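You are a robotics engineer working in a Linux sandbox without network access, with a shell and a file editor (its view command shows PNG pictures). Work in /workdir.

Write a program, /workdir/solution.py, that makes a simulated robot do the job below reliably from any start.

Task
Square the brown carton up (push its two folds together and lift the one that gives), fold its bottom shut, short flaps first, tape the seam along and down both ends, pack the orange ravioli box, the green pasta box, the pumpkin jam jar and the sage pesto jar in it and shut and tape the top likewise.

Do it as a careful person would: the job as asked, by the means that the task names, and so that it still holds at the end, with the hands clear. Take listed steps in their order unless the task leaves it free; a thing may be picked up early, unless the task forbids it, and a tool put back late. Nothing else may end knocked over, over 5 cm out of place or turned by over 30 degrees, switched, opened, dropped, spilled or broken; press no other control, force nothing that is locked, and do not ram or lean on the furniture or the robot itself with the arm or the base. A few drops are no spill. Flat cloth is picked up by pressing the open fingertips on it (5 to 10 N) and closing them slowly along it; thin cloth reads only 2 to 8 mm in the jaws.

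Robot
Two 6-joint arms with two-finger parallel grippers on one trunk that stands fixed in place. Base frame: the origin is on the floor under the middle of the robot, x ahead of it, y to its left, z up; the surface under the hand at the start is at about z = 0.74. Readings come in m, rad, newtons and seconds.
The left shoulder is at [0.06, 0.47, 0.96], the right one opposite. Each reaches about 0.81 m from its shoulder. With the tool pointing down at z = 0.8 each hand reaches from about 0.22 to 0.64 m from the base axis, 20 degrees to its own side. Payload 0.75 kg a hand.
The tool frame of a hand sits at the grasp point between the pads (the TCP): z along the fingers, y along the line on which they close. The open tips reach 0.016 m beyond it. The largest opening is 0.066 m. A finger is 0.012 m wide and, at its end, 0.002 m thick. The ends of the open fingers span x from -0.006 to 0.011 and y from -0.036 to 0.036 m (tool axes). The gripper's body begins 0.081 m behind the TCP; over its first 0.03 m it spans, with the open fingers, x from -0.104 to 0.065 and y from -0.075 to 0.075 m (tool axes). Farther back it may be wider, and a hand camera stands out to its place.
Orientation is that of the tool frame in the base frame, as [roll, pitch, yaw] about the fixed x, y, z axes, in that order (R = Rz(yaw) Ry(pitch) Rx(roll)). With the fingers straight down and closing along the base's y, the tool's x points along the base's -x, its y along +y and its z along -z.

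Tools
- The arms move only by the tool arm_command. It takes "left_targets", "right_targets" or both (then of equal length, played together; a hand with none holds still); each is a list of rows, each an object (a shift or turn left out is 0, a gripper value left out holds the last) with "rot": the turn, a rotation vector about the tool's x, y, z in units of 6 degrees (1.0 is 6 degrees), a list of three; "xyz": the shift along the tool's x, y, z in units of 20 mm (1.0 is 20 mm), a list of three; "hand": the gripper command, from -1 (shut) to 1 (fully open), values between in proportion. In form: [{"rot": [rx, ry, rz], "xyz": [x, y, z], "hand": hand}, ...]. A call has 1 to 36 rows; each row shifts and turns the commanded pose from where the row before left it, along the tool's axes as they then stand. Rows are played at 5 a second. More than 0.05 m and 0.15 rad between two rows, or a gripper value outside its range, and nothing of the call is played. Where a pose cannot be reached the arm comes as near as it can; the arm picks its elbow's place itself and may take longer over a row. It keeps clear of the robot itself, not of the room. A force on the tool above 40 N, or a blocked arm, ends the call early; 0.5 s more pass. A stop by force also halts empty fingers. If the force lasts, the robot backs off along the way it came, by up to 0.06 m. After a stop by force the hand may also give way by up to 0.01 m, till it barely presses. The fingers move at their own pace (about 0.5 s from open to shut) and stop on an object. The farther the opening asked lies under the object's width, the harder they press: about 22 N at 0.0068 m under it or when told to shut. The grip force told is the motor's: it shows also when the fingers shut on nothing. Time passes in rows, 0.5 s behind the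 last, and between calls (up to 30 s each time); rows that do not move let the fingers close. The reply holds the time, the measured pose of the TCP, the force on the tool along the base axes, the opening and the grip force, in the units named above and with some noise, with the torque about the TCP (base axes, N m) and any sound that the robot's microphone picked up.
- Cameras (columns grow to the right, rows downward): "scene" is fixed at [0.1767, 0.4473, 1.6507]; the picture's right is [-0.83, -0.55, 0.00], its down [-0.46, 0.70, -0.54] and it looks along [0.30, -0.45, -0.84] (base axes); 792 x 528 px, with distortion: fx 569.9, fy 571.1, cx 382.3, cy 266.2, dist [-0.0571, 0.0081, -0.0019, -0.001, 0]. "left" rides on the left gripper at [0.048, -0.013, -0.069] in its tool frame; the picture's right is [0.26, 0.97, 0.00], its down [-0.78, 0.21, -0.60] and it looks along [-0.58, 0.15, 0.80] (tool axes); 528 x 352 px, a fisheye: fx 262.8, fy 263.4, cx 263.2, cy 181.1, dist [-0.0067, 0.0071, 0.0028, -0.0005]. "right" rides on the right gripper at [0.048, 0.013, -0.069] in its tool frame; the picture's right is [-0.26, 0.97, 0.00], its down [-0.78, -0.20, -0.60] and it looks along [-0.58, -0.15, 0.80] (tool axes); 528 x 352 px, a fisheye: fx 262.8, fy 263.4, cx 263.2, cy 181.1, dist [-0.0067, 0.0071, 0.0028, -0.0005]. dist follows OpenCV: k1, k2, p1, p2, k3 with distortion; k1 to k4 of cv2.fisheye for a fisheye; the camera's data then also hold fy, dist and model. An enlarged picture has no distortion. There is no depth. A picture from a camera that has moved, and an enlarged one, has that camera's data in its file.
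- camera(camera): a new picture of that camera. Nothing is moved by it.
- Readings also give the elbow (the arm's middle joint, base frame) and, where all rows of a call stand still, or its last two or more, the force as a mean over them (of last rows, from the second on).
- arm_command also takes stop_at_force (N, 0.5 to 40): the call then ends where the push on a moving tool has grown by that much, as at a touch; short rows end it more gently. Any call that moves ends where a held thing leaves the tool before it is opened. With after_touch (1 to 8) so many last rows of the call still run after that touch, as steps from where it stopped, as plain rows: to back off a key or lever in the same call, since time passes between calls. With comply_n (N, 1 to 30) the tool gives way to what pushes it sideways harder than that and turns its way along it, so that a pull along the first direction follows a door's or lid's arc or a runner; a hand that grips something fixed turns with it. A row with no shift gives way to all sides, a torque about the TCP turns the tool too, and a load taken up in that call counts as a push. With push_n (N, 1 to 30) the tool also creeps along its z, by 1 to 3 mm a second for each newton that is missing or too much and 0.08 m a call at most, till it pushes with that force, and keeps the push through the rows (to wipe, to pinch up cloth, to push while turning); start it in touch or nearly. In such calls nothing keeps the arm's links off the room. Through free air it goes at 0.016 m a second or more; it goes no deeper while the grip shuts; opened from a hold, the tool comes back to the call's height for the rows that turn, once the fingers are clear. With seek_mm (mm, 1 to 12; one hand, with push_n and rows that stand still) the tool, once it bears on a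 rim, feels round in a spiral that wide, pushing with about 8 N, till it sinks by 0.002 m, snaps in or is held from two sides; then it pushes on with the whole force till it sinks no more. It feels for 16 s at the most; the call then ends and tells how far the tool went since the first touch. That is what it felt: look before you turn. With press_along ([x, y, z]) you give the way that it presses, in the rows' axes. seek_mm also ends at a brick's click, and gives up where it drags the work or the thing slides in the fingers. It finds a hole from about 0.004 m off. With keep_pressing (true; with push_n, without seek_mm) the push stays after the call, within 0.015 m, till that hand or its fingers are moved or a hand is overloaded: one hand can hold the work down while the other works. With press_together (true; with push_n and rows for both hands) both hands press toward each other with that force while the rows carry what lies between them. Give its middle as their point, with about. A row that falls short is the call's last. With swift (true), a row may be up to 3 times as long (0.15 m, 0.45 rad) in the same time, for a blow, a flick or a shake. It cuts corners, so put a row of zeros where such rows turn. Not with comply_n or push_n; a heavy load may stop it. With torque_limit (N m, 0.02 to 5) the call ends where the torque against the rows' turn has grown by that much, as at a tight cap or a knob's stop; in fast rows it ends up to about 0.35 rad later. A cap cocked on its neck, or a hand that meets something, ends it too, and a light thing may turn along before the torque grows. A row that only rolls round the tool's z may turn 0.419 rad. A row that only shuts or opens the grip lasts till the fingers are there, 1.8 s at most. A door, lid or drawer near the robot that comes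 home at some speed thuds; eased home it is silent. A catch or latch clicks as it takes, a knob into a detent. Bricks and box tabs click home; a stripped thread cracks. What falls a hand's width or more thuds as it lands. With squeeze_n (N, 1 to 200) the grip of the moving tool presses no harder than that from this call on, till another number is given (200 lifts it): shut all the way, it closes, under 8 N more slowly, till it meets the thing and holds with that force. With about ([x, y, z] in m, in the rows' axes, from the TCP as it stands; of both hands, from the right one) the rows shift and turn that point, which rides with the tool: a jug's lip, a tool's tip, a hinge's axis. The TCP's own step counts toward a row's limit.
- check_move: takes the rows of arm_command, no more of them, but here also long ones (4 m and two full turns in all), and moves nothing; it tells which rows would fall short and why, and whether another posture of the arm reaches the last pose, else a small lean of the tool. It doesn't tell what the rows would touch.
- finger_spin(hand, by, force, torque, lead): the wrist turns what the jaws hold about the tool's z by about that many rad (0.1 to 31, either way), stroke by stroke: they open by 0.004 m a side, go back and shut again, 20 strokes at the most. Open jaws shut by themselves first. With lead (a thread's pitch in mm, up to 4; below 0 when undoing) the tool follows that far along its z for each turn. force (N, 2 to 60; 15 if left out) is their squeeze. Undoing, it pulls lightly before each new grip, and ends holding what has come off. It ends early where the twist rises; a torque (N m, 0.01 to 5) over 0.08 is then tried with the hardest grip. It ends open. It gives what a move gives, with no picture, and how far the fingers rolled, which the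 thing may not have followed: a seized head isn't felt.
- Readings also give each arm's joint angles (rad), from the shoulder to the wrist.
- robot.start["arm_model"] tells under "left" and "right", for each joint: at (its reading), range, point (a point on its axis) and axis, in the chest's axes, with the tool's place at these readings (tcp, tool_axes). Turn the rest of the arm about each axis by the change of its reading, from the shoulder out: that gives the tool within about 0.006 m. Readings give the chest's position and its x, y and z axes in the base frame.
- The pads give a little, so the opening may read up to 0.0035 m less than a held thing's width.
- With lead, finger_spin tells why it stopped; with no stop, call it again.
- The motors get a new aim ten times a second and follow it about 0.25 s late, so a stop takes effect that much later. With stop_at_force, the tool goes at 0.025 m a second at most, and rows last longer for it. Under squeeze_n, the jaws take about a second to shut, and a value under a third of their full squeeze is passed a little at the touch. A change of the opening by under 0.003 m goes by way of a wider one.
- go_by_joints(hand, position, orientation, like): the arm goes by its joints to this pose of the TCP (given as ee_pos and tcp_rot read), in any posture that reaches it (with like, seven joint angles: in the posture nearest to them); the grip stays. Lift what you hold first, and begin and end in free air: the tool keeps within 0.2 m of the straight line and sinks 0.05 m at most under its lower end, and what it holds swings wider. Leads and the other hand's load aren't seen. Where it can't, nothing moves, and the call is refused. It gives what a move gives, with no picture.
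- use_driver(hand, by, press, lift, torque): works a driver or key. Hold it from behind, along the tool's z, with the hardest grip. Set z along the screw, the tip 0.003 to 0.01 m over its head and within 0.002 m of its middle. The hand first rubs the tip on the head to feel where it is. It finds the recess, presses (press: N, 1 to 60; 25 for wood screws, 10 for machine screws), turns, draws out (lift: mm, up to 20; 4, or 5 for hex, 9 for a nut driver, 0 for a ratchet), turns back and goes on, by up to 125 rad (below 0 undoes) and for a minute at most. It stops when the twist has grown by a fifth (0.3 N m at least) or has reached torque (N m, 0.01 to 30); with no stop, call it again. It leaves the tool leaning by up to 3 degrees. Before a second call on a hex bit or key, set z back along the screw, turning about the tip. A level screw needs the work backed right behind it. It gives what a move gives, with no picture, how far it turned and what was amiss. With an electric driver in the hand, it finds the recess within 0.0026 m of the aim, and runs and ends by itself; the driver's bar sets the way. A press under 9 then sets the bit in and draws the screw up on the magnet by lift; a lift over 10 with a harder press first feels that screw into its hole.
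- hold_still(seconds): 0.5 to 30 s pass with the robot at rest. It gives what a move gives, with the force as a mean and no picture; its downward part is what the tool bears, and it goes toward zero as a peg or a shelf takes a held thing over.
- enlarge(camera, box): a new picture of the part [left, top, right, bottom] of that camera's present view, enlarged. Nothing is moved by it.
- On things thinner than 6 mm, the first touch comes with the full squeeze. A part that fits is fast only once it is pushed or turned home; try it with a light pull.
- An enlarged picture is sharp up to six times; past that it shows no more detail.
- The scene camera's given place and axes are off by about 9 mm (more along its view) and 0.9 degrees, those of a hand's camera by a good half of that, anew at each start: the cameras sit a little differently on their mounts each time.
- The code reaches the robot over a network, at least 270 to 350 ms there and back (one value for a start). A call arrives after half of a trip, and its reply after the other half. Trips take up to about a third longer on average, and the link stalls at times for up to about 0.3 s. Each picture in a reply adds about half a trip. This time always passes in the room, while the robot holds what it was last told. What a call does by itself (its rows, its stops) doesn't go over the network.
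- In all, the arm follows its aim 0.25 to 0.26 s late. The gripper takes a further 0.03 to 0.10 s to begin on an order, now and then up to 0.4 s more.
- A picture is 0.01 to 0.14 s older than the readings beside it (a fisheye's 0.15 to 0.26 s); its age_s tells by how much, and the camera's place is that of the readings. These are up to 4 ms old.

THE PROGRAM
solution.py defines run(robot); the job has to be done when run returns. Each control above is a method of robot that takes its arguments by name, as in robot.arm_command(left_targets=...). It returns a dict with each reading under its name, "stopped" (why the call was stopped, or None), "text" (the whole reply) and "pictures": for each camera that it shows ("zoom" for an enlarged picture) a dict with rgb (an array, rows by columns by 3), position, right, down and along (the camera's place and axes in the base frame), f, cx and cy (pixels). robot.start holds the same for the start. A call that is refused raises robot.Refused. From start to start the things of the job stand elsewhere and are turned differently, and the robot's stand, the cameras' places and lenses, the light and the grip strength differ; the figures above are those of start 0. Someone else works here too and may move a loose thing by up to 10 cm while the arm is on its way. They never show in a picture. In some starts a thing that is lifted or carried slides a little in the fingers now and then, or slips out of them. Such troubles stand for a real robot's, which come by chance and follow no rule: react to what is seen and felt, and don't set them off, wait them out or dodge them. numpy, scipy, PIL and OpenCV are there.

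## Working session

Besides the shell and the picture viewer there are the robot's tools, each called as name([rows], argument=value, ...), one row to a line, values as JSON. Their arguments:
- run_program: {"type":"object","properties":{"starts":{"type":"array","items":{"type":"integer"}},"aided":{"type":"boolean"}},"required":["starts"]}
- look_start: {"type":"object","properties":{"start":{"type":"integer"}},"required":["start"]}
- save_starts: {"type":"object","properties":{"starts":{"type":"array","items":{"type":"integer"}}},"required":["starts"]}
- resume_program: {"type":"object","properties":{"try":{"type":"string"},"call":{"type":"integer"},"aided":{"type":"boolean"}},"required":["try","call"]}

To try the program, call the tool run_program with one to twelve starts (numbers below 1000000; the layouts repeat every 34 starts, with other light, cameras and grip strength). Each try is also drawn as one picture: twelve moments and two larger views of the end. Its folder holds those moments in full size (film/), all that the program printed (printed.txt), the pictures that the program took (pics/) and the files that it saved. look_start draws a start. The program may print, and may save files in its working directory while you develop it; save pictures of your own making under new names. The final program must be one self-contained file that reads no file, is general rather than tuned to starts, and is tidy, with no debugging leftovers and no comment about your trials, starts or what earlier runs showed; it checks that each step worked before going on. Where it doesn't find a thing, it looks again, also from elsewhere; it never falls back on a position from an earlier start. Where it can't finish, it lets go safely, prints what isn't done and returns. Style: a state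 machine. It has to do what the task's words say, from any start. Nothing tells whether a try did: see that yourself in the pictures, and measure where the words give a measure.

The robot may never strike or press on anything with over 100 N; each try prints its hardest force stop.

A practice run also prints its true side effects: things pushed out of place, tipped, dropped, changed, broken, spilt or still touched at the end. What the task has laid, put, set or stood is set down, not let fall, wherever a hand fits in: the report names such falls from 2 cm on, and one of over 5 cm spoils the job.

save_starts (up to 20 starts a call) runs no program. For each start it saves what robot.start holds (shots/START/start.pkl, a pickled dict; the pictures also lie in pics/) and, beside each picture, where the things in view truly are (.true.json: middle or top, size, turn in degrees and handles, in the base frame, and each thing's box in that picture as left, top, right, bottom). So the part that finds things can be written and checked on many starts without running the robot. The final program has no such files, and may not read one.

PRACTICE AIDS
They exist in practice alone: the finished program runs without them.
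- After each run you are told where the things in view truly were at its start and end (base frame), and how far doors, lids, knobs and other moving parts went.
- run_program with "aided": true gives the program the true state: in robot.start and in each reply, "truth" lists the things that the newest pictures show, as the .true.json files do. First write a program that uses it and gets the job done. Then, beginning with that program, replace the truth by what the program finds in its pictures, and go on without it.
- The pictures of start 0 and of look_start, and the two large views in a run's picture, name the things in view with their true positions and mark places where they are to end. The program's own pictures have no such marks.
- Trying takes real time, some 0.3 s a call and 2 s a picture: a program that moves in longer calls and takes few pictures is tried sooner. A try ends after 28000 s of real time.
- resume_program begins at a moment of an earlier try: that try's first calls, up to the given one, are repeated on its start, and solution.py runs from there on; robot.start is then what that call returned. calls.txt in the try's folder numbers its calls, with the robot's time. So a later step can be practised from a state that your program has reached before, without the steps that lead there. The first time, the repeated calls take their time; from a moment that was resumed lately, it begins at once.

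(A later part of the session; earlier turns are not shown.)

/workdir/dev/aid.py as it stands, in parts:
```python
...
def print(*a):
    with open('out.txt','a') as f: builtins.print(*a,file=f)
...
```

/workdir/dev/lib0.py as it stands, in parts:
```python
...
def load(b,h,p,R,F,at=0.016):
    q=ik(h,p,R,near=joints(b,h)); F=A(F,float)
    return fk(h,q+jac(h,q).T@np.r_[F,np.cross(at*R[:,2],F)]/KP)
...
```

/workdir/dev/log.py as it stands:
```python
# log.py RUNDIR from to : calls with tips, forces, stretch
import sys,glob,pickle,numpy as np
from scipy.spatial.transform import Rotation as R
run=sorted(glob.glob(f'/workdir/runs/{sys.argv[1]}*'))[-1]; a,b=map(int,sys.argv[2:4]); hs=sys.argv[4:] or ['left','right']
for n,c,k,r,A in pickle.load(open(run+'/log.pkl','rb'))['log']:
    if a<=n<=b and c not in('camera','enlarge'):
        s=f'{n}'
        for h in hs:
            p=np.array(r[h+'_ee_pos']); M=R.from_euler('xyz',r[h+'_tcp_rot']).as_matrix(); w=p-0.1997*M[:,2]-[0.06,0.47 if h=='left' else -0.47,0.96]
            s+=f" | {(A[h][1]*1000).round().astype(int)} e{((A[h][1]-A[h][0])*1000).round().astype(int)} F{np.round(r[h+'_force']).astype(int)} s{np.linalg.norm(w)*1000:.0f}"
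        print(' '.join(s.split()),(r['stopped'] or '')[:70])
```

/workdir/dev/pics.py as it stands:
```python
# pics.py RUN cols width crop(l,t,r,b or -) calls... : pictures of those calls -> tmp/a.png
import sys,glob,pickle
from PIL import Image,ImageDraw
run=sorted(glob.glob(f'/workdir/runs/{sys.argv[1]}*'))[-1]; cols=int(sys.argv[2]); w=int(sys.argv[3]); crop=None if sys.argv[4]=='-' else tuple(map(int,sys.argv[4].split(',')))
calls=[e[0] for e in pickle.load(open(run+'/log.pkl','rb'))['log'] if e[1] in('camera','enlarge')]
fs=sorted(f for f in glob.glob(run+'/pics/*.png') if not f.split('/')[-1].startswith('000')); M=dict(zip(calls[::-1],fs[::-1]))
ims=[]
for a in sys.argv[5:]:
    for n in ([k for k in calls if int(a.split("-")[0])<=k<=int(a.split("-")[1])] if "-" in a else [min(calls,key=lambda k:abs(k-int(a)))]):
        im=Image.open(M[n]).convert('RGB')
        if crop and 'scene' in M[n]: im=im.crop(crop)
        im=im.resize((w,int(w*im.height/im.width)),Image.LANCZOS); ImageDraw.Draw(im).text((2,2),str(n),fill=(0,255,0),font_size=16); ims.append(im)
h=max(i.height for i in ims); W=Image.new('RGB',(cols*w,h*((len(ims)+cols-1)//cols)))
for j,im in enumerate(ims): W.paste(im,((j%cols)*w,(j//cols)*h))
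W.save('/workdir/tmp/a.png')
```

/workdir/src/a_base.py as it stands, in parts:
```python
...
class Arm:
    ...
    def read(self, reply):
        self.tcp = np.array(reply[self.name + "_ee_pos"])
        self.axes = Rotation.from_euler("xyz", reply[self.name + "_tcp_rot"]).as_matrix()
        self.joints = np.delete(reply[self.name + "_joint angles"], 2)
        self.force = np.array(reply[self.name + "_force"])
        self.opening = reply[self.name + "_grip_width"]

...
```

```bash
cd /workdir && python3 dev/log.py 058_start5 138 148; echo; python3 dev/log.py 058_start14 118 128;python3 dev/log.py 058_start14 136 144; echo; python3 dev/log.py 058_start14 176 186; echo; python3 dev/log.py 058_start9 196 207; ./o 058_start9 . 8; ls runs/058_start5/film
```

```text
138 | [ 261 -42 1034] e[3 1 4] F[ 1 -1 4] s514 | [ 449 -253 1026] e[ 2 1 -4] F[-14 -4 -6] s546 
139 | [260 -45 885] e[ 2 -1 0] F[2 0 3] s462 | [ 446 -255 953] e[-1 -1 -3] F[4 0 5] s512 
140 | [259 -42 881] e[ 1 1 -4] F[ 1 -4 2] s459 | [ 446 -254 952] e[-2 0 -4] F[-12 -4 -2] s513 
141 | [258 -42 881] e[ 0 1 -5] F[ 1 -5 2] s459 | [ 446 -254 953] e[-2 0 -3] F[-11 -3 -2] s513 
142 | [277 -64 891] e[1 1 6] F[-4 11 -1] s483 | [ 447 -254 956] e[0 0 0] F[-12 -4 -3] s515 
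143 | [279 -67 889] e[ 3 -2 4] F[-5 11 2] s487 | [ 426 -228 958] e[3 0 2] F[15 3 1] s503 
144 | [279 -68 887] e[ 4 -3 2] F[-3 8 1] s488 | [ 410 -211 948] e[0 1 2] F[14 3 0] s491 
145 | [278 -68 886] e[ 3 -3 1] F[-1 2 3] s488 | [ 399 -200 931] e[-1 2 4] F[ 0 -2 3] s480 
146 | [278 -67 886] e[ 2 -2 0] F[-2 3 2] s488 | [ 398 -200 903] e[-1 2 0] F[10 3 1] s470 
147 | [277 -65 882] e[ 1 0 -4] F[ 2 -5 2] s487 | [ 407 -208 885] e[1 1 3] F[5 2 3] s464 

118 | [ 270 -40 1034] e[2 4 4] F[ 2 -1 5] s511 | [ 438 -269 1026] e[ 1 1 -4] F[-12 -2 -5] s526 
119 | [267 -42 887] e[-1 2 2] F[ 1 -2 4] s458 | [ 440 -272 956] e[ 2 -2 -1] F[2 0 4] s495 
120 | [267 -41 879] e[ 0 3 -6] F[-3 11 0] s459 | [ 438 -271 953] e[ 1 -1 -3] F[3 0 4] s494 
121 | [268 -41 880] e[ 1 2 -5] F[-3 9 1] s459 | [ 438 -270 953] e[ 0 0 -3] F[4 0 2] s494 
122 | [286 -69 891] e[ 2 -2 5] F[-6 12 -1] s489 | [ 437 -270 953] e[-1 0 -3] F[-2 0 -1] s494 
123 | [286 -69 890] e[ 3 -3 4] F[-5 12 0] s489 | [ 418 -243 959] e[ 2 -2 3] F[15 0 1] s482 
124 | [287 -69 887] e[ 3 -3 1] F[-3 6 4] s489 | [ 405 -226 951] e[ 1 -1 5] F[13 1 4] s473 
125 | [287 -69 885] e[ 4 -3 0] F[-2 5 1] s489 | [ 394 -211 931] e[-2 3 5] F[4 0 7] s460 
126 | [287 -68 884] e[ 3 -2 -1] F[-1 4 1] s489 | [ 391 -207 905] e[-4 7 2] F[1 3 7] s454 
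127 | [285 -68 883] e[ 1 -2 -2] F[0 1 1] s489 | [ 400 -220 882] e[-1 2 0] F[0 1 6] s448 
136 | [ 281 -59 1031] e[2 3 1] F[ 1 -2 6] s529 | [ 450 -292 1026] e[ 2 -3 -4] F[-12 -2 -4] s524 
137 | [280 -62 958] e[ 1 -1 1] F[ 2 -2 5] s501 | [ 448 -289 885] e[0 1 0] F[ 1 -1 4] s474 
138 | [280 -62 955] e[ 1 0 -1] F[ 2 -2 4] s499 | [ 431 -264 881] e[-2 2 -4] F[13 2 -2] s462 
139 | [298 -89 956] e[-3 1 0] F[-9 18 0] s530 | [ 429 -265 884] e[-4 1 -1] F[ 3 -3 -4] s462 
140 | [ 312 -107 945] e[-2 0 -1] F[-9 20 -2] s545 | [ 430 -265 884] e[-3 1 -1] F[ 2 -4 -4] s462 
141 | [ 322 -119 931] e[ 0 -2 4] F[-8 18 2] s555 | [ 434 -266 884] e[ 1 0 -1] F[10 -2 -2] s462 
142 | [ 326 -120 908] e[ 3 -2 5] F[-7 14 0] s570 | [ 433 -264 886] e[1 2 0] F[ 8 1 -4] s462 
143 | [ 319 -109 880] e[ 3 1 -2] F[ 2 -6 7] s576 | [ 433 -264 886] e[0 2 1] F[ 9 1 -3] s462 

176 | [360 -69 920] e[-7 2 3] F[ 1 -4 18] s491 | [ 282 -241 1033] e[1 1 3] F[0 0 4] s396 
177 | [360 -69 920] e[-7 2 3] F[ 0 -4 18] s491 | [ 281 -243 968] e[ 0 -1 -2] F[ 0 -1 5] s351 
178 | [361 -68 920] e[-7 2 3] F[ 1 -3 18] s491 | [ 281 -243 966] e[ 0 -1 -4] F[-5 -3 -1] s350 
179 | [361 -68 920] e[-7 2 3] F[ 1 -4 17] s491 | [ 297 -230 976] e[ 0 1 -1] F[-6 -5 -1] s368 
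180 | [364 -66 920] e[-3 5 3] F[ 3 -2 17] s490 | [ 315 -217 977] e[-2 0 1] F[-8 -8 0] s376 
181 | [370 -63 920] e[2 8 3] F[ 5 -1 18] s491 | [ 332 -206 964] e[-2 -1 -1] F[-2 -3 7] s372 
182 | [374 -60 920] e[ 6 11 3] F[ 6 3 18] s490 | [ 343 -200 951] e[ 1 -1 1] F[-3 -6 10] s362 
183 | [378 -57 920] e[10 14 3] F[ 7 5 19] s490 | [ 350 -196 938] e[ 3 -1 2] F[-4 -8 13] s357 
184 | [379 -55 919] e[11 15 2] F[ 7 6 18] s490 | [ 349 -196 921] e[ 1 -2 1] F[ -4 -10 12] s349 
185 | [379 -55 919] e[11 16 2] F[ 6 6 18] s490 | [ 349 -196 920] e[ 1 -1 0] F[ 0 -8 17] s348 

196 | [ 446 -25 1030] e[2 2 0] F[-10 13 -5] s559 | [ 349 -178 1025] e[-4 0 -5] F[-2 0 2] s469 
197 | [445 -25 970] e[1 2 1] F[ 4 -4 5] s534 | [ 356 -177 953] e[3 2 2] F[0 1 4] s430 
198 | [444 -26 968] e[ 0 1 -2] F[ 0 -1 3] s533 | [ 354 -179 949] e[ 1 0 -2] F[3 1 3] s427 
199 | [444 -26 966] e[ 0 1 -3] F[ 3 -3 4] s532 | [ 353 -177 911] e[0 1 1] F[1 0 5] s411 
200 | [444 -26 966] e[ 0 1 -3] F[ 2 -2 5] s532 | [ 356 -175 906] e[ 3 3 13] F[ 2 0 19] s406 
201 | [444 -26 966] e[ 1 1 -4] F[ 2 -1 5] s532 | [ 356 -175 904] e[ 3 3 12] F[-1 -2 28] s404 
202 | [444 -26 965] e[ 1 1 -4] F[-1 0 2] s532 | [ 356 -175 903] e[ 3 3 11] F[-3 -3 35] s404 
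204 | [445 -26 965] e[ 1 1 -4] F[1 0 3] s532 | [ 356 -175 902] e[ 3 3 10] F[-3 -2 35] s404 
205 | [438 -33 975] e[ 9 6 -1] F[-4 15 -3] s537 | [ 355 -176 902] e[ 3 3 10] F[-3 -5 37] s404 
206 | [425 -43 980] e[15 12 4] F[-1 23 0] s540 | [ 354 -176 902] e[ 1 2 10] F[-9 -6 36] s404 
207 | [419 -49 980] e[26 19 15] F[-2 4 2] s539 | [ 351 -177 902] e[-1 1 10] F[-2 -2 6] s404 stopped in row 3 (right hand): the force on the tool passed its limit 
--- runs/058_start9
 carton [416 -148 746] -13 off [15 53] -13 2 [0 0 0 0]
[23] planted 5 383 lw=2 | [418 -139 746] -14 t0
[26] span 18.0 [7 6 0] [4 2 1] [-5 21 3] [-12 -19 4] lw=2 | [418 -137 746] -14 t0
[28] given 19 100 [-4 10 2] [-1 -6 -6] lw=38 | [416 -132 794] -14 t1
[30] given 28 lw=45 | [416 -130 796] -14 t0
[35] deep 159 lw=12 | [422 -114 759] -14 t0
[43] eased [4 -1 4] [-7 -5 -1] lw=12 | [422 -114 759] -14 t0
 carton [422 -114 759] -14 off [-6 -22] -2 12 [0 0 0 0]
00_0s.png
01_28s.png
02_55s.png
03_67s.png
04_181s.png
05_224s.png
06_277s.png
07_353s.png
08_459s.png
09_511s.png
10_563s.png
11_597s.png
```

```bash
cd /workdir; python3 - <<'EOF'
import glob,re
for f in sorted(glob.glob('runs/05[0-8]*/out.txt')):
    L=open(f).read().split('\n')
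    for i,l in enumerate(L):
        if '] span' in l and 'given' in L[i+1] and 'planted' in L[i-1]:
            g=int(L[i+1].split('given')[1].split()[0])
            print(f[5:-8],re.sub(' +',' ',L[i-1].split('planted')[1].split('lw')[0]+l.split('span')[1].split('lw')[0]).replace('. ',' ').replace('.]',']'),'OK' if g>9 else 'FAIL',g)
EOF
```

```text
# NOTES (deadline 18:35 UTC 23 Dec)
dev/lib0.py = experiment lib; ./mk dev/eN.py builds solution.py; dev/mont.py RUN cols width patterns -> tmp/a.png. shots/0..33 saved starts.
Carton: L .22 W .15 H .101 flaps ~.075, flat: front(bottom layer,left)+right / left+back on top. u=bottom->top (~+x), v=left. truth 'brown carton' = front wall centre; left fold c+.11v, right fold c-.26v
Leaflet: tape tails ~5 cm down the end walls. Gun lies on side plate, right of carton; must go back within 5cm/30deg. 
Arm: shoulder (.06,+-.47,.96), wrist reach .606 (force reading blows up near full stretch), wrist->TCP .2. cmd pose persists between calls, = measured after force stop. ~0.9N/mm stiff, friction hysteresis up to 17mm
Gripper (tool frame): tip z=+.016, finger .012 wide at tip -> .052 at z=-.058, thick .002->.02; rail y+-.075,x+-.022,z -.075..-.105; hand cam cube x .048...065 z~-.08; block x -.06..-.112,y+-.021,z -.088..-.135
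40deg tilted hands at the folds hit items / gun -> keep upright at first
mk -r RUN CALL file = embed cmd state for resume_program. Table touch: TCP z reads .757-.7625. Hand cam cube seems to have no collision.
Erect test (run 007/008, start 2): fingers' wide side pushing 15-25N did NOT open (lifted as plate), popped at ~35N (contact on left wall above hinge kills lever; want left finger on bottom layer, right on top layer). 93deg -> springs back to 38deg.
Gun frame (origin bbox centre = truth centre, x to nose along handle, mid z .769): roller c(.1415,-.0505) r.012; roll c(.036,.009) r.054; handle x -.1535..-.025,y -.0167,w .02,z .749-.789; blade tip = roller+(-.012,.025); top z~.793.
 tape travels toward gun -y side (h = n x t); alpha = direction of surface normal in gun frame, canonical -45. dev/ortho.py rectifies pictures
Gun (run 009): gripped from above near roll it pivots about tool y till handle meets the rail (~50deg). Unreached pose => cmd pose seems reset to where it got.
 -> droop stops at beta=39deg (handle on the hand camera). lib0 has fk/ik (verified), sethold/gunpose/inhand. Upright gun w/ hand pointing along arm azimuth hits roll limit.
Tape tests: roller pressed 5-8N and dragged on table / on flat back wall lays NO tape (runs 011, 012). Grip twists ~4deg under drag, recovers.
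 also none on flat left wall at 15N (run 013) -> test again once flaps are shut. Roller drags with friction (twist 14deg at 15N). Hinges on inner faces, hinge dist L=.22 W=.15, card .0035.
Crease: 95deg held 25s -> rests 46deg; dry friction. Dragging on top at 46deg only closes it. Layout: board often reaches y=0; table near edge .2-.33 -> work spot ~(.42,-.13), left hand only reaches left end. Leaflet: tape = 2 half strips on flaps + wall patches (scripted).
Rail in lean plane (25deg) lands on jars 11cm away (46N spike). Near items: rail parallel to fold, lean<=25. Long thinking costs real time (check date).
054_start14  1 378 22.0 [0 0 0] [-3 1 -1] [-9 17 14] [ 14 -15 -8]  OK 22
054_start19  1 379 15.0 [2 1 0] [-6 1 2] [3 9 8] [ 7 -22 -6]  FAIL 3
054_start19  1 379 14.0 [-1 1 0] [-5 1 2] [-5 20 12] [ 9 -22 -7]  OK 12
054_start23  0 383 12.0 [-2 2 0] [-6 -4 3] [-8 26 8] [ 8 -18 -6]  OK 18
054_start27  0 375 22.0 [0 1 0] [-1 4 1] [-2 16 9] [ -0 -21 -5]  FAIL 0
054_start27  4 375 23.0 [5 2 1] [0 6 3] [-1 16 3] [ 1 -15 -6]  OK 17
054_start5  -1 373 26.0 [2 1 1] [-6 9 1] [-1 12 6] [ 2 -16 -6]  FAIL 1
054_start5  1 375 26.0 [4 1 2] [-6 9 3] [ 3 9 -1] [ -2 -14 -6]  OK 13
054_start9  0 382 21.0 [5 7 0] [3 3 1] [ 3 15 4] [ -2 -16 -7]  FAIL 1
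054_start9  0 382 21.0 [7 7 2] [5 3 1] [ 1 16 -1] [ -4 -16 -6]  FAIL 2
054_start9  0 382 20.0 [ 8 6 -1] [4 3 0] [ 6 11 8] [ -4 -18 -6]  FAIL 1
054_start9  4 381 22.0 [4 1 5] [9 5 2] [-1 13 5] [ -4 -18 -5]  FAIL 5
055_start0  4 372 22.0 [3 0 0] [-6 6 0] [3 8 4] [ 12 -16 -7]  OK 24
055_start11  4 376 20.0 [4 2 0] [-7 4 1] [-4 17 5] [ 7 -18 -5]  OK 20
055_start14  2 377 21.0 [3 0 0] [-5 1 -1] [-3 14 2] [ 7 -18 -5]  OK 22
055_start19  4 377 18.0 [2 2 0] [-5 3 2] [-1 16 8] [ 3 -23 -7]  OK 13
055_start23  5 382 12.0 [0 0 0] [-4 -4 3] [-6 17 16] [ 6 -19 -4]  OK 14
055_start24  4 369 21.0 [ 2 -1 1] [-10 8 1] [-8 18 3] [ 12 -16 -6]  OK 22
055_start27  4 376 22.0 [ 3 -1 2] [1 4 0] [-2 13 7] [ -7 -19 2]  FAIL -1
055_start27  4 375 22.0 [0 0 0] [-1 4 0] [-1 12 13] [ -3 -19 1]  OK 17
055_start3  5 380 19.0 [ 0 3 -1] [3 2 1] [ 0 13 5] [ -9 -22 4]  OK 18
055_start5  3 376 25.0 [4 1 1] [-8 8 1] [ 1 10 -0] [ -6 -16 -0]  OK 16
055_start9  5 382 19.0 [3 7 0] [4 3 1] [-3 16 2] [-10 -18 5]  OK 20
056_start0  2 373 23.0 [4 2 1] [-6 8 0] [-3 14 0] [ 9 -15 -6]  OK 23
056_start1  5 375 19.0 [2 0 0] [-5 2 2] [-4 12 7] [ 11 -19 -7]  OK 16
056_start14  4 377 20.0 [1 0 0] [-2 2 0] [-6 14 15] [ 10 -14 -1]  OK 22
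056_start19  4 377 18.0 [3 3 0] [-4 4 2] [-3 18 4] [ 6 -20 -5]  OK 15
056_start23  5 383 12.0 [-1 1 0] [-4 -3 3] [-4 14 10] [ 14 -18 -4]  OK 12
056_start24  4 369 21.0 [ 4 -2 1] [-10 6 1] [-6 15 3] [ 18 -15 -5]  OK 22
056_start27  4 376 23.0 [5 2 1] [0 5 1] [ 3 10 3] [ -7 -18 2]  OK 15
056_start3  3 381 17.0 [2 2 1] [2 1 1] [-3 18 -0] [ -3 -17 3]  OK 14
056_start5  2 375 26.0 [0 1 0] [-8 9 -1] [-2 15 4] [ -2 -18 -2]  OK 18
056_start9  4 383 18.0 [ 2 6 -1] [5 2 1] [ 2 13 6] [ -6 -20 5]  OK 19
057_start1  5 375 18.0 [2 0 0] [-4 2 3] [-5 13 14] [ 14 -17 -7]  OK 16
057_start14  2 377 22.0 [2 1 1] [-4 3 0] [-7 16 2] [ 10 -16 -7]  OK 24
058_start0  5 372 22.0 [ 4 -3 3] [-6 4 2] [-4 16 6] [ 2 -20 -5]  FAIL 3
058_start0  3 372 25.0 [ 2 -4 4] [-2 12 0] [0 9 5] [ -5 -15 2]  FAIL 4
058_start0  5 370 25.0 [ 4 -6 6] [3 8 2] [0 9 3] [ -6 -17 3]  OK 31
058_start0  5 375 20.0 [3 1 0] [4 5 1] [ 2 11 2] [ -8 -18 4]  OK 17
058_start1  4 375 17.0 [ 2 -1 0] [-3 2 2] [-4 13 16] [ 14 -17 -8]  OK 14
058_start14  4 377 22.0 [2 1 0] [-3 2 1] [-3 11 6] [ 13 -15 -6]  OK 22
058_start23  5 382 12.0 [-1 2 0] [-4 -2 2] [-6 16 10] [ 14 -18 -5]  OK 15
058_start27  5 376 22.0 [ 1 0 -1] [1 4 1] [-0 13 12] [ -8 -19 2]  OK 11
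058_start3  5 378 14.0 [ 3 -1 3] [ 2 -1 1] [-1 15 8] [ -7 -21 5]  FAIL 3
058_start3  7 376 18.0 [ 3 -5 6] [3 4 2] [-2 12 5] [ -4 -18 3]  FAIL 5
058_start3  5 379 14.0 [5 0 4] [3 1 1] [-0 12 6] [ -5 -16 6]  FAIL 6
058_start3  6 375 10.0 [ 4 -2 5] [5 1 1] [ 1 11 4] [ -7 -18 10]  FAIL 7
058_start5  3 373 25.0 [4 0 2] [-8 7 0] [-4 17 1] [ 1 -16 -1]  OK 19
058_start9  5 383 18.0 [7 6 0] [4 2 1] [-5 21 3] [-12 -19 4]  OK 19
058_start9  4 382 19.0 [4 6 0] [3 2 1] [ 7 11 1] [ -6 -18 4]  OK 23
```

```bash
cd /workdir && grep -n "def between_short_flaps" -A4 tmp/src_055/c_moves.py; ./o 058_start0 "stand_up done" 100 125 | grep -v "^ carton" | head -75
```

```text
121:def between_short_flaps(box, up, opening):
122-    """The right fingers in the gap between the short flaps' ends, clear of both long flaps."""
123-    return Aim(box.point(-0.024, 0, HEIGHT / 2 + up), leaning(-box.u, 10), opening=opening)
124-
125-
--- runs/058_start0
== stand_up done [234] 542s bbf=-3 lw=79 | [397 -153 882] 14 t89
== line_up done [245] 559s lw=79 | [395 -136 866] 15 t90
[258] pushed lw=102 | [407 -195 866] 37 t90
== line_up done [260] 583s lw=102 | [407 -195 866] 37 t90
== line_up done [265] 588s lw=94 | [400 -188 866] 37 t90
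[274] bent lw=92 rbf=122 | [403 -188 870] 38 t90
== fold_short_flap done [281] 618s lw=91 rbf=68 | [416 -204 866] 38 t90
[292] bent lbf=130 rbf=68 | [408 -195 876] 39 t90
== fold_short_flap done [299] 653s lbf=79 rbf=68 | [404 -190 866] 39 t90
== fold_short_flap done [299] 653s lbf=79 rbf=68 | [404 -190 866] 39 t90
[308] held 47 [-3 0 22] [2 3 6] btf=2 lbf=88 rbf=78 | [408 -193 866] 40 t90
 ! 316 [] row 2 (left hand):  40 N 
 ! 317 [] row 4 (left hand):  40 N 
[319] far [-14 -5 6] btf=-4 fbf=8 ftf=11 lw=92 | [395 -198 866] 42 t90
== fold_far_flap done [324] 687s btf=-12 ftf=19 lw=92 | [385 -203 865] 42 t89
[337] near [0 1 0] btf=-12 ftf=19 ltf=3 lw=92 | [383 -204 863] 41 t89
== fold_near_flap done [337] 704s btf=-12 ftf=19 ltf=3 lw=92 | [383 -204 863] 41 t89
[342] above bbf=65 ftf=19 ltf=2 lw=92 | [382 -206 864] 42 t89
== hold_flaps done [351] 723s btf=-9 ftf=19 ltf=2 lw=92 | [382 -206 864] 42 t89
 gun [-4 -18 0] -3 0
[366] gun up 22 btf=-8 ftf=18 lw=92 | [382 -205 865] 42 t89
== fetch_gun done [366] 748s btf=-8 ftf=18 lw=92 | [382 -205 865] 42 t89
[374] lead [-5 0 -13] roller [6 -149 38] rake -59 tw 173,95 slip [-11 8 -1] F[11 -17 -5] [382 -204 865] 42 t89
[394] [-126, -50, -55] 0 -21 roller [6 -128 -77] rake -50 tw 169,97 slip [-16 -15 4] F[7 -20 -7] [382 -204 864] 42 t89
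[411] [-126, -31, -55] 1 -15 roller [5 -128 -47] rake -52 tw 169,97 slip [-16 -9 5] F[9 -17 -8] [382 -203 864] 42 t89
[417] [-126, -12, -55] 1 -18 roller [6 -128 -30] rake -51 tw 170,97 slip [-14 -9 4] F[8 -19 -7] [382 -203 864] 42 t89
[425] lead [2 0 5] roller [-9 -97 21] rake 14 tw 9,94 slip [4 6 3] F[-8 1 -11] [382 -203 864] 42 t89
[436] [-98, 12, 18] 1 -7 roller [-1 -97 13] rake 14 tw 10,95 slip [6 3 4] F[9 -1 5] [382 -203 864] 42 t89
[445] [-72, 12, 18] 1 -13 roller [2 -73 13] rake 14 tw 8,95 slip [9 3 1] F[5 0 7] [382 -203 864] 42 t89
[452] lead [7 0 6] roller [-2 -47 31] rake 14 tw 6,93 slip [9 3 2] F[4 0 1] [382 -203 864] 42 t89
[460] [-46, 12, 18] 1 -2 roller [-6 -47 12] rake 14 tw 3,92 slip [10 2 0] F[9 1 6] [382 -203 864] 42 t89
[468] [-20, 12, 18] 1 -8 roller [0 -20 12] rake 14 tw 5,93 slip [12 2 -2] F[7 1 8] [382 -203 864] 42 t89
[473] lead [12 0 6] roller [-5 -21 32] rake 14 tw 3,92 slip [12 2 -2] F[-9 -2 -11] [382 -203 864] 42 t89
== tape_start done [473] 874s btf=-6 lw=92 | [382 -203 864] 42 t89
== hold_beside done [479] 886s btf=-6 lw=92 | [382 -203 864] 42 t89
[486] [8, 12, 18] 1 -5 roller [-6 -1 12] rake 15 tw 0,92 slip [13 -1 -2] F[4 1 6] [386 -194 866] 45 t90
[491] [36, 12, 18] 1 -5 roller [-8 26 12] rake 15 tw -2,91 slip [15 -1 -4] F[4 2 6] [386 -194 866] 45 t90
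[496] [64, 12, 18] 1 -5 roller [-7 54 12] rake 15 tw -2,91 slip [15 -1 -4] F[2 3 6] [386 -194 866] 45 t90
[500] [88, 12, 18] 1 -2 roller [-8 77 12] rake 15 tw -4,90 slip [16 -2 -5] F[5 2 6] [386 -194 866] 45 t90
[506] [104, 12, 18] 1 -5 roller [-10 91 12] rake 16 tw -4,90 slip [18 -4 -5] F[6 5 6] [386 -194 866] 45 t90
[526] [126, -18, 68] 0 -21 roller [-41 139 -51] rake 48 tw -17,99 slip [33 49 -39] F[9 20 -4] [386 -194 866] 45 t90
[545] [126, -36, 68] 0 -21 roller [-44 137 -65] rake 49 tw -17,97 slip [37 45 -41] F[8 20 -5] [386 -194 866] 45 t90
 ! 547 ['heard: snap'] 
[564] [126, -52, 68] 0SNAP -21 roller [-48 137 -79] rake 49 tw -18,96 slip [39 44 -44] F[6 19 -5] [386 -194 866] 45 t90
== tape_end done [565] 987s lw=92 | [386 -194 866] 45 t90
[567] cut roller [-5 178 112] rake 11 tw -1,91 slip [16 18 -6] F[2 2 -10] [386 -194 866] 45 t90
== cut done [567] 990s lw=92 | [386 -194 866] 45 t90
[572] over | [386 -194 866] 45 t90
[577] nose lw=92 | [386 -194 866] 44 t90
[579] laid | [386 -194 866] 45 t90
 gun [11 -1 0] 9 0
== return_gun done [589] 1033s ftf=8 lw=92 | [386 -194 866] 44 t90
[595] clamped -3 ftf=8 lw=92 | [385 -196 866] 43 t90
[599] slid ftf=8 lw=92 | [392 -213 866] 7 t90
[613] clamped -3 [-11 24 4] [9 -15 -7] ftf=8 lw=92 | [392 -218 868] 7 t90
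[615] rolled 223 ftf=8 lw=92 | [382 -220 936] 8 t54
[617] rolled 219 ftf=8 lw=92 | [382 -224 904] 12 t5
[619] rolled 224 ftf=8 lw=92 | [399 -220 887] 11 t66
[621] rolled 225 ftf=8 lw=92 | [399 -217 810] 9 t92
== turn_over done [622] 1100s ftf=8 lw=92 | [399 -217 810] 9 t92
[638] spread ftf=-98 lw=92 | [405 -214 793] 11 t90
== spread_flap done [641] 1137s ftf=-98 lw=92 | [405 -214 793] 11 t90
== spread_flap done [646] 1142s ftf=-59 lw=92 | [403 -215 793] 11 t90
```

```bash
cd /workdir && for s in 23 27 1; do ./o 058_start$s "bent" 100 110 | grep -v "^ carton\|line_up\|fold_short_flap done\|lead" | awk '/return_gun done/{exit}{print}' | sed 's/roller//; s/slip.*//' | cut -c1-92; done
```

```text
--- runs/058_start23
[115] bent lw=91 rbf=128 | [352 -157 866] 39 t90
[132] bent lbf=128 lw=88 rbf=78 | [355 -156 866] 39 t90
[147] held 49 [-0 -1 27] [2 2 8] btf=3 fbf=2 lbf=85 lw=88 rbf=86 | [357 -158 866] 40 t90
[157] far [-6 1 1] fbf=2 | [355 -159 866] 40 t90
== fold_far_flap done [162] 362s | [356 -159 866] 40 t90
[173] near [2 2 5] ftf=-2 | [358 -157 866] 40 t90
== fold_near_flap done [173] 377s ftf=-2 | [358 -157 866] 40 t90
[177] above bbf=53 btf=2 | [357 -158 866] 40 t90
== hold_flaps done [187] 396s | [356 -159 866] 40 t90
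 gun [0 0 0] 0 0
[199] gun up 22 | [356 -158 867] 40 t90
== fetch_gun done [199] 418s | [356 -158 867] 40 t90
[226] [-126, -50, -55] 0 -21  [3 -127 -65] rake -54 tw 174,94 
[243] [-126, -31, -55] 1 -15  [1 -127 -43] rake -54 tw 176,94 
[247] [-126, -12, -55] 1 -12  [-3 -127 -24] rake -54 tw 178,93 
[264] [-98, 12, 18] 1 -7  [1 -104 12] rake 16 tw -1,91 
[269] [-72, 12, 18] 1 -7  [-2 -79 12] rake 16 tw -2,91 
[281] [-46, 12, 18] 1 -5  [4 -56 12] rake 16 tw -1,91 
[285] [-20, 12, 18] 1 -2  [4 -29 12] rake 16 tw -1,91 
== tape_start done [292] 528s btf=2 | [356 -156 866] 40 t90
== hold_beside done [297] 539s btf=2 | [356 -156 866] 40 t90
[305] [8, 12, 18] 1 -2  [2 -8 12] rake 17 tw -1,90 
[311] [36, 12, 18] 1 -2  [3 23 12] rake 16 tw -2,90 
[317] [64, 12, 18] 1 -5  [2 48 13] rake 17 tw -2,90 
[321] [88, 12, 18] 1 -2  [4 74 12] rake 16 tw -1,90 
[328] [104, 12, 18] 1 -8  [-1 87 12] rake 17 tw -4,90 
[350] [126, -18, 68] 0 -21  [-20 88 11] rake 67 tw -7,91 
[370] [126, -36, 68] 0 -21  [-45 136 -59] rake 52 tw -18,92 
 ! 371 ['heard: snap'] 
[389] [126, -52, 68] 0SNAP -21  [-49 134 -73] rake 52 tw -20,92 
== tape_end done [390] 651s | [354 -155 866] 39 t90
[392] cut  [-15 165 107] rake 14 tw -9,86 
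== cut done [392] 654s | [354 -155 866] 39 t90
[397] over | ? t90
[402] nose | ? t90
[404] laid | ? t90
 gun [10 0 0] -2 0
--- runs/058_start27
[116] bent rbf=128 | [362 -153 866] 47 t90
[132] bent btf=3 lbf=130 rbf=76 | [366 -154 868] 48 t90
[146] held 48 [0 -1 28] [3 3 8] btf=3 ftf=-2 lbf=84 lw=88 rbf=83 | [366 -152 866] 49 t90
[156] far [-7 -1 1] | [362 -152 866] 49 t90
== fold_far_flap done [161] 354s | [363 -151 866] 49 t90
[172] near [1 2 2] btf=3 lw=91 | [366 -150 866] 50 t90
== fold_near_flap done [172] 369s btf=3 lw=91 | [366 -150 866] 50 t90
[177] above bbf=53 lw=91 | [365 -151 866] 50 t90
== hold_flaps done [186] 387s lw=92 | [362 -152 867] 49 t90
 gun [0 0 0] 0 0
[198] gun up 22 btf=2 lw=92 | [362 -150 868] 49 t90
== fetch_gun done [198] 410s btf=2 lw=92 | [362 -150 868] 49 t90
[226] [-126, -50, -55] 0 -21  [3 -128 -65] rake -52 tw 169,97 
[244] [-126, -31, -55] 1 -18  [5 -128 -40] rake -52 tw 170,96 
[249] [-126, -12, -55] 1 -18  [1 -127 -24] rake -52 tw 171,96 
[268] [-98, 12, 18] 1 -7  [-2 -106 14] rake 18 tw 12,95 
[277] [-72, 12, 18] 1 -13  [8 -80 14] rake 18 tw 14,96 
[295] [-46, 12, 18] 1 -11  [2 -54 14] rake 17 tw 11,95 
[301] [-20, 12, 18] 1 -8  [0 -28 13] rake 18 tw 10,94 
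== tape_start done [307] 539s ftf=-2 lw=92 | [364 -148 866] 48 t90
== hold_beside done [313] 552s ftf=-2 lw=92 | [364 -148 866] 48 t90
[320] [8, 12, 18] 1 -5  [7 -3 13] rake 18 tw 8,94 
[324] [36, 12, 18] 1 -2  [2 24 13] rake 18 tw 6,93 
[330] [64, 12, 18] 1 -5  [6 53 13] rake 18 tw 8,93 
[334] [88, 12, 18] 1 -2  [5 75 13] rake 18 tw 7,93 
[340] [104, 12, 18] 1 -5  [2 92 13] rake 18 tw 6,93 
[350] [126, -18, 68] 1 6  [1 129 -13] rake 66 tw 2,91 
[354] [126, -36, 68] 1 9  [0 129 -29] rake 66 tw 2,91 
[360] [126, -52, 68] 1 6  [1 129 -47] rake 65 tw 2,91 
== tape_end done [361] 606s lw=92 | [360 -147 866] 49 t90
 ! 362 ['heard: snap'] 
[363] cut  [2 153 110] rake 18 tw 7,92 
== cut done [363] 609s lw=92 | [360 -147 866] 49 t90
[368] over | ? t90
[372] nose | ? t90
[374] laid | ? t90
 gun [6 2 0] 0 0
--- runs/058_start1
[180] bent lw=88 rbf=124 | [355 -163 866] 46 t90
[196] bent lbf=132 lw=88 rbf=74 | [359 -162 867] 46 t90
[210] held 47 [3 5 30] [2 3 7] btf=2 fbf=-3 ftf=-2 lbf=86 lw=88 rbf=83 | [357 -157 866] 46 t
[220] far [-7 0 2] ftf=2 | [352 -159 866] 47 t90
== fold_far_flap done [225] 477s lw=90 | [352 -158 866] 46 t90
[236] near [0 1 1] btf=3 ftf=2 lw=91 | [360 -154 866] 49 t90
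== fold_near_flap done [236] 492s btf=3 ftf=2 lw=91 | [360 -154 866] 49 t90
[241] above bbf=53 btf=2 ftf=3 lw=91 | [359 -156 866] 50 t90
== hold_flaps done [251] 514s btf=2 ftf=3 lw=91 | [359 -155 866] 49 t90
 gun [0 0 0] 0 0
[265] gun up 22 btf=2 ftf=2 lw=91 | [358 -154 867] 49 t90
== fetch_gun done [265] 539s btf=2 ftf=2 lw=91 | [358 -154 867] 49 t90
[293] [-126, -50, -55] 0 -21  [5 -128 -62] rake -53 tw 165,100 
[313] [-126, -31, -55] 0 -21  [8 -129 -34] rake -53 tw 165,100 
[332] [-126, -12, -55] 1 -21  [1 -128 -16] rake -53 tw 165,100 
[351] [-98, 12, 18] 1 -7  [1 -101 14] rake 17 tw 12,96 
[359] [-72, 12, 18] 1 -10  [5 -77 14] rake 18 tw 13,96 
[374] [-46, 12, 18] 1 -5  [1 -52 14] rake 17 tw 11,95 
[381] [-20, 12, 18] 1 -8  [4 -26 14] rake 17 tw 11,95 
== tape_start done [386] 689s btf=2 lw=91 | [360 -152 866] 50 t90
== hold_beside done [393] 704s btf=2 lw=91 | [360 -152 866] 50 t90
[400] [8, 12, 18] 1 -5  [2 -1 13] rake 18 tw 11,94 
[404] [36, 12, 18] 1 -2  [-1 31 13] rake 17 tw 10,93 
[410] [64, 12, 18] 1 -5  [-5 58 13] rake 17 tw 8,93 
[414] [88, 12, 18] 1 -2  [-8 80 13] rake 18 tw 6,91 
[422] [104, 12, 18] 0 -8  [-10 96 12] rake 17 tw 3,91 
[444] [126, -18, 68] 0 -21  [-19 128 -27] rake 59 tw -5,90 
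[464] [126, -36, 68] 0 -21  [-24 129 -55] rake 60 tw -7,89 
 ! 466 ['heard: snap'] 
[483] [126, -52, 68] 0SNAP -21  [-21 129 -71] rake 60 tw -7,89 
== tape_end done [484] 817s btf=2 lw=92 | [370 -160 866] 53 t90
[486] cut  [-2 190 101] rake 15 tw 3,91 
== cut done [486] 820s btf=2 lw=92 | [370 -160 866] 53 t90
[491] over | ? t90
[496] nose | ? t90
[498] laid | ? t90
 gun [6 -4 0] 0 0
```

```bash
cd /workdir; python3 dev/pics.py 058_start23 3 620 0,0,792,528 328 350 370; python3 - <<'EOF'
import pickle,glob,numpy as np
for d in ['058_start23','058_start27','058_start0','058_start1']:
    L=pickle.load(open(f'runs/{d}/log.pkl','rb'))
    s={n:c for c,n,_ in L['snap']}
    rows=[(n,r['right_grasp_force'],r['right_grip_width']) for n,c,k,r,A in L['log'] if s['tape_start']<=n<=s['cut'] and 'right_grasp_force' in r]
    print(d,s['tape_end'],[(n,f,round(w*1000,1)) for n,f,w in rows[::18]])
EOF
python3 dev/log.py 058_start23 326 352 right
```

```text
058_start23 297 [(200, 31.9, 21.8), (221, 32.6, 21.8), (240, 32.8, 22.4), (263, 32.7, 21.8), (288, 32.1, 21.8), (310, 32.3, 21.8), (332, 32.5, 21.8), (351, 33.4, 21.8), (369, 32.2, 24.8), (388, 33.2, 24.9)]
058_start27 313 [(199, 32.7, 21.9), (220, 32.5, 21.9), (239, 32.6, 22.0), (262, 32.7, 21.7), (285, 32.9, 21.7), (308, 32.7, 21.7), (328, 32.6, 21.7), (349, 32.3, 21.6)]
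058_start0 479 [(367, 21.4, 21.6), (388, 22.3, 21.6), (407, 21.4, 22.7), (430, 21.8, 21.9), (453, 22.0, 21.9), (476, 22.1, 21.9), (497, 21.5, 21.9), (517, 22.0, 24.1), (536, 22.1, 25.9), (555, 22.0, 25.7)]
058_start1 393 [(266, 26.3, 21.6), (287, 26.5, 21.6), (306, 26.8, 21.8), (325, 27.0, 21.8), (347, 26.2, 21.5), (370, 26.3, 21.5), (393, 26.9, 21.5), (415, 26.4, 21.5), (434, 26.7, 22.4), (453, 27.4, 23.6), (472, 27.3, 23.4)]
326 | [304 -69 939] e[ 2 -1 3] F[2 6 2] s486 
327 | [306 -68 937] e[5 1 4] F[ 2 10 7] s484 
329 | [303 -67 953] e[1 1 2] F[ -2 -9 -10] s494 
330 | [274 -28 943] e[ 4 2 -6] F[ 4 -19 -7] s580 
331 | [277 -28 918] e[ 6 2 -3] F[-1 3 0] s579 
332 | [274 -30 911] e[ 3 0 -9] F[-2 10 -2] s577 
333 | [271 -31 911] e[ 1 0 -10] F[ 0 5 -6] s577 
334 | [270 -34 925] e[-3 0 5] F[ 2 -13 -7] s579 
335 | [271 -37 925] e[-4 -2 5] F[-5 23 -3] s577 
336 | [273 -39 931] e[-4 -1 10] F[ 3 -18 -6] s579 
337 | [274 -42 929] e[-4 -2 8] F[-5 24 -2] s576 
338 | [275 -43 933] e[-5 0 12] F[ 2 -12 -4] s581 
339 | [276 -44 930] e[-7 1 10] F[-7 24 -1] s579 
340 | [280 -47 935] e[-5 0 15] F[ 3 -18 -3] s580 
341 | [282 -49 936] e[-4 1 15] F[-6 23 2] s578 
342 | [287 -54 936] e[-1 -2 16] F[-5 22 0] s575 
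343 | [288 -55 937] e[-2 -1 16] F[-2 12 0] s577 
344 | [291 -59 936] e[-1 -2 15] F[-5 21 1] s574 
345 | [292 -61 935] e[-1 -2 15] F[-3 16 -1] s573 
346 | [293 -64 935] e[-3 -2 15] F[-3 21 -1] s571 
347 | [296 -66 935] e[-2 -2 15] F[-3 21 0] s568 
348 | [297 -68 935] e[-2 -2 15] F[-3 21 -2] s566 
349 | [300 -70 935] e[-2 -2 14] F[-4 21 -1] s563 
351 | [265 -32 934] e[-5 -2 13] F[-1 3 -3] s577 
352 | [267 -31 915] e[-3 -1 12] F[ 4 -19 -6] s577 
```

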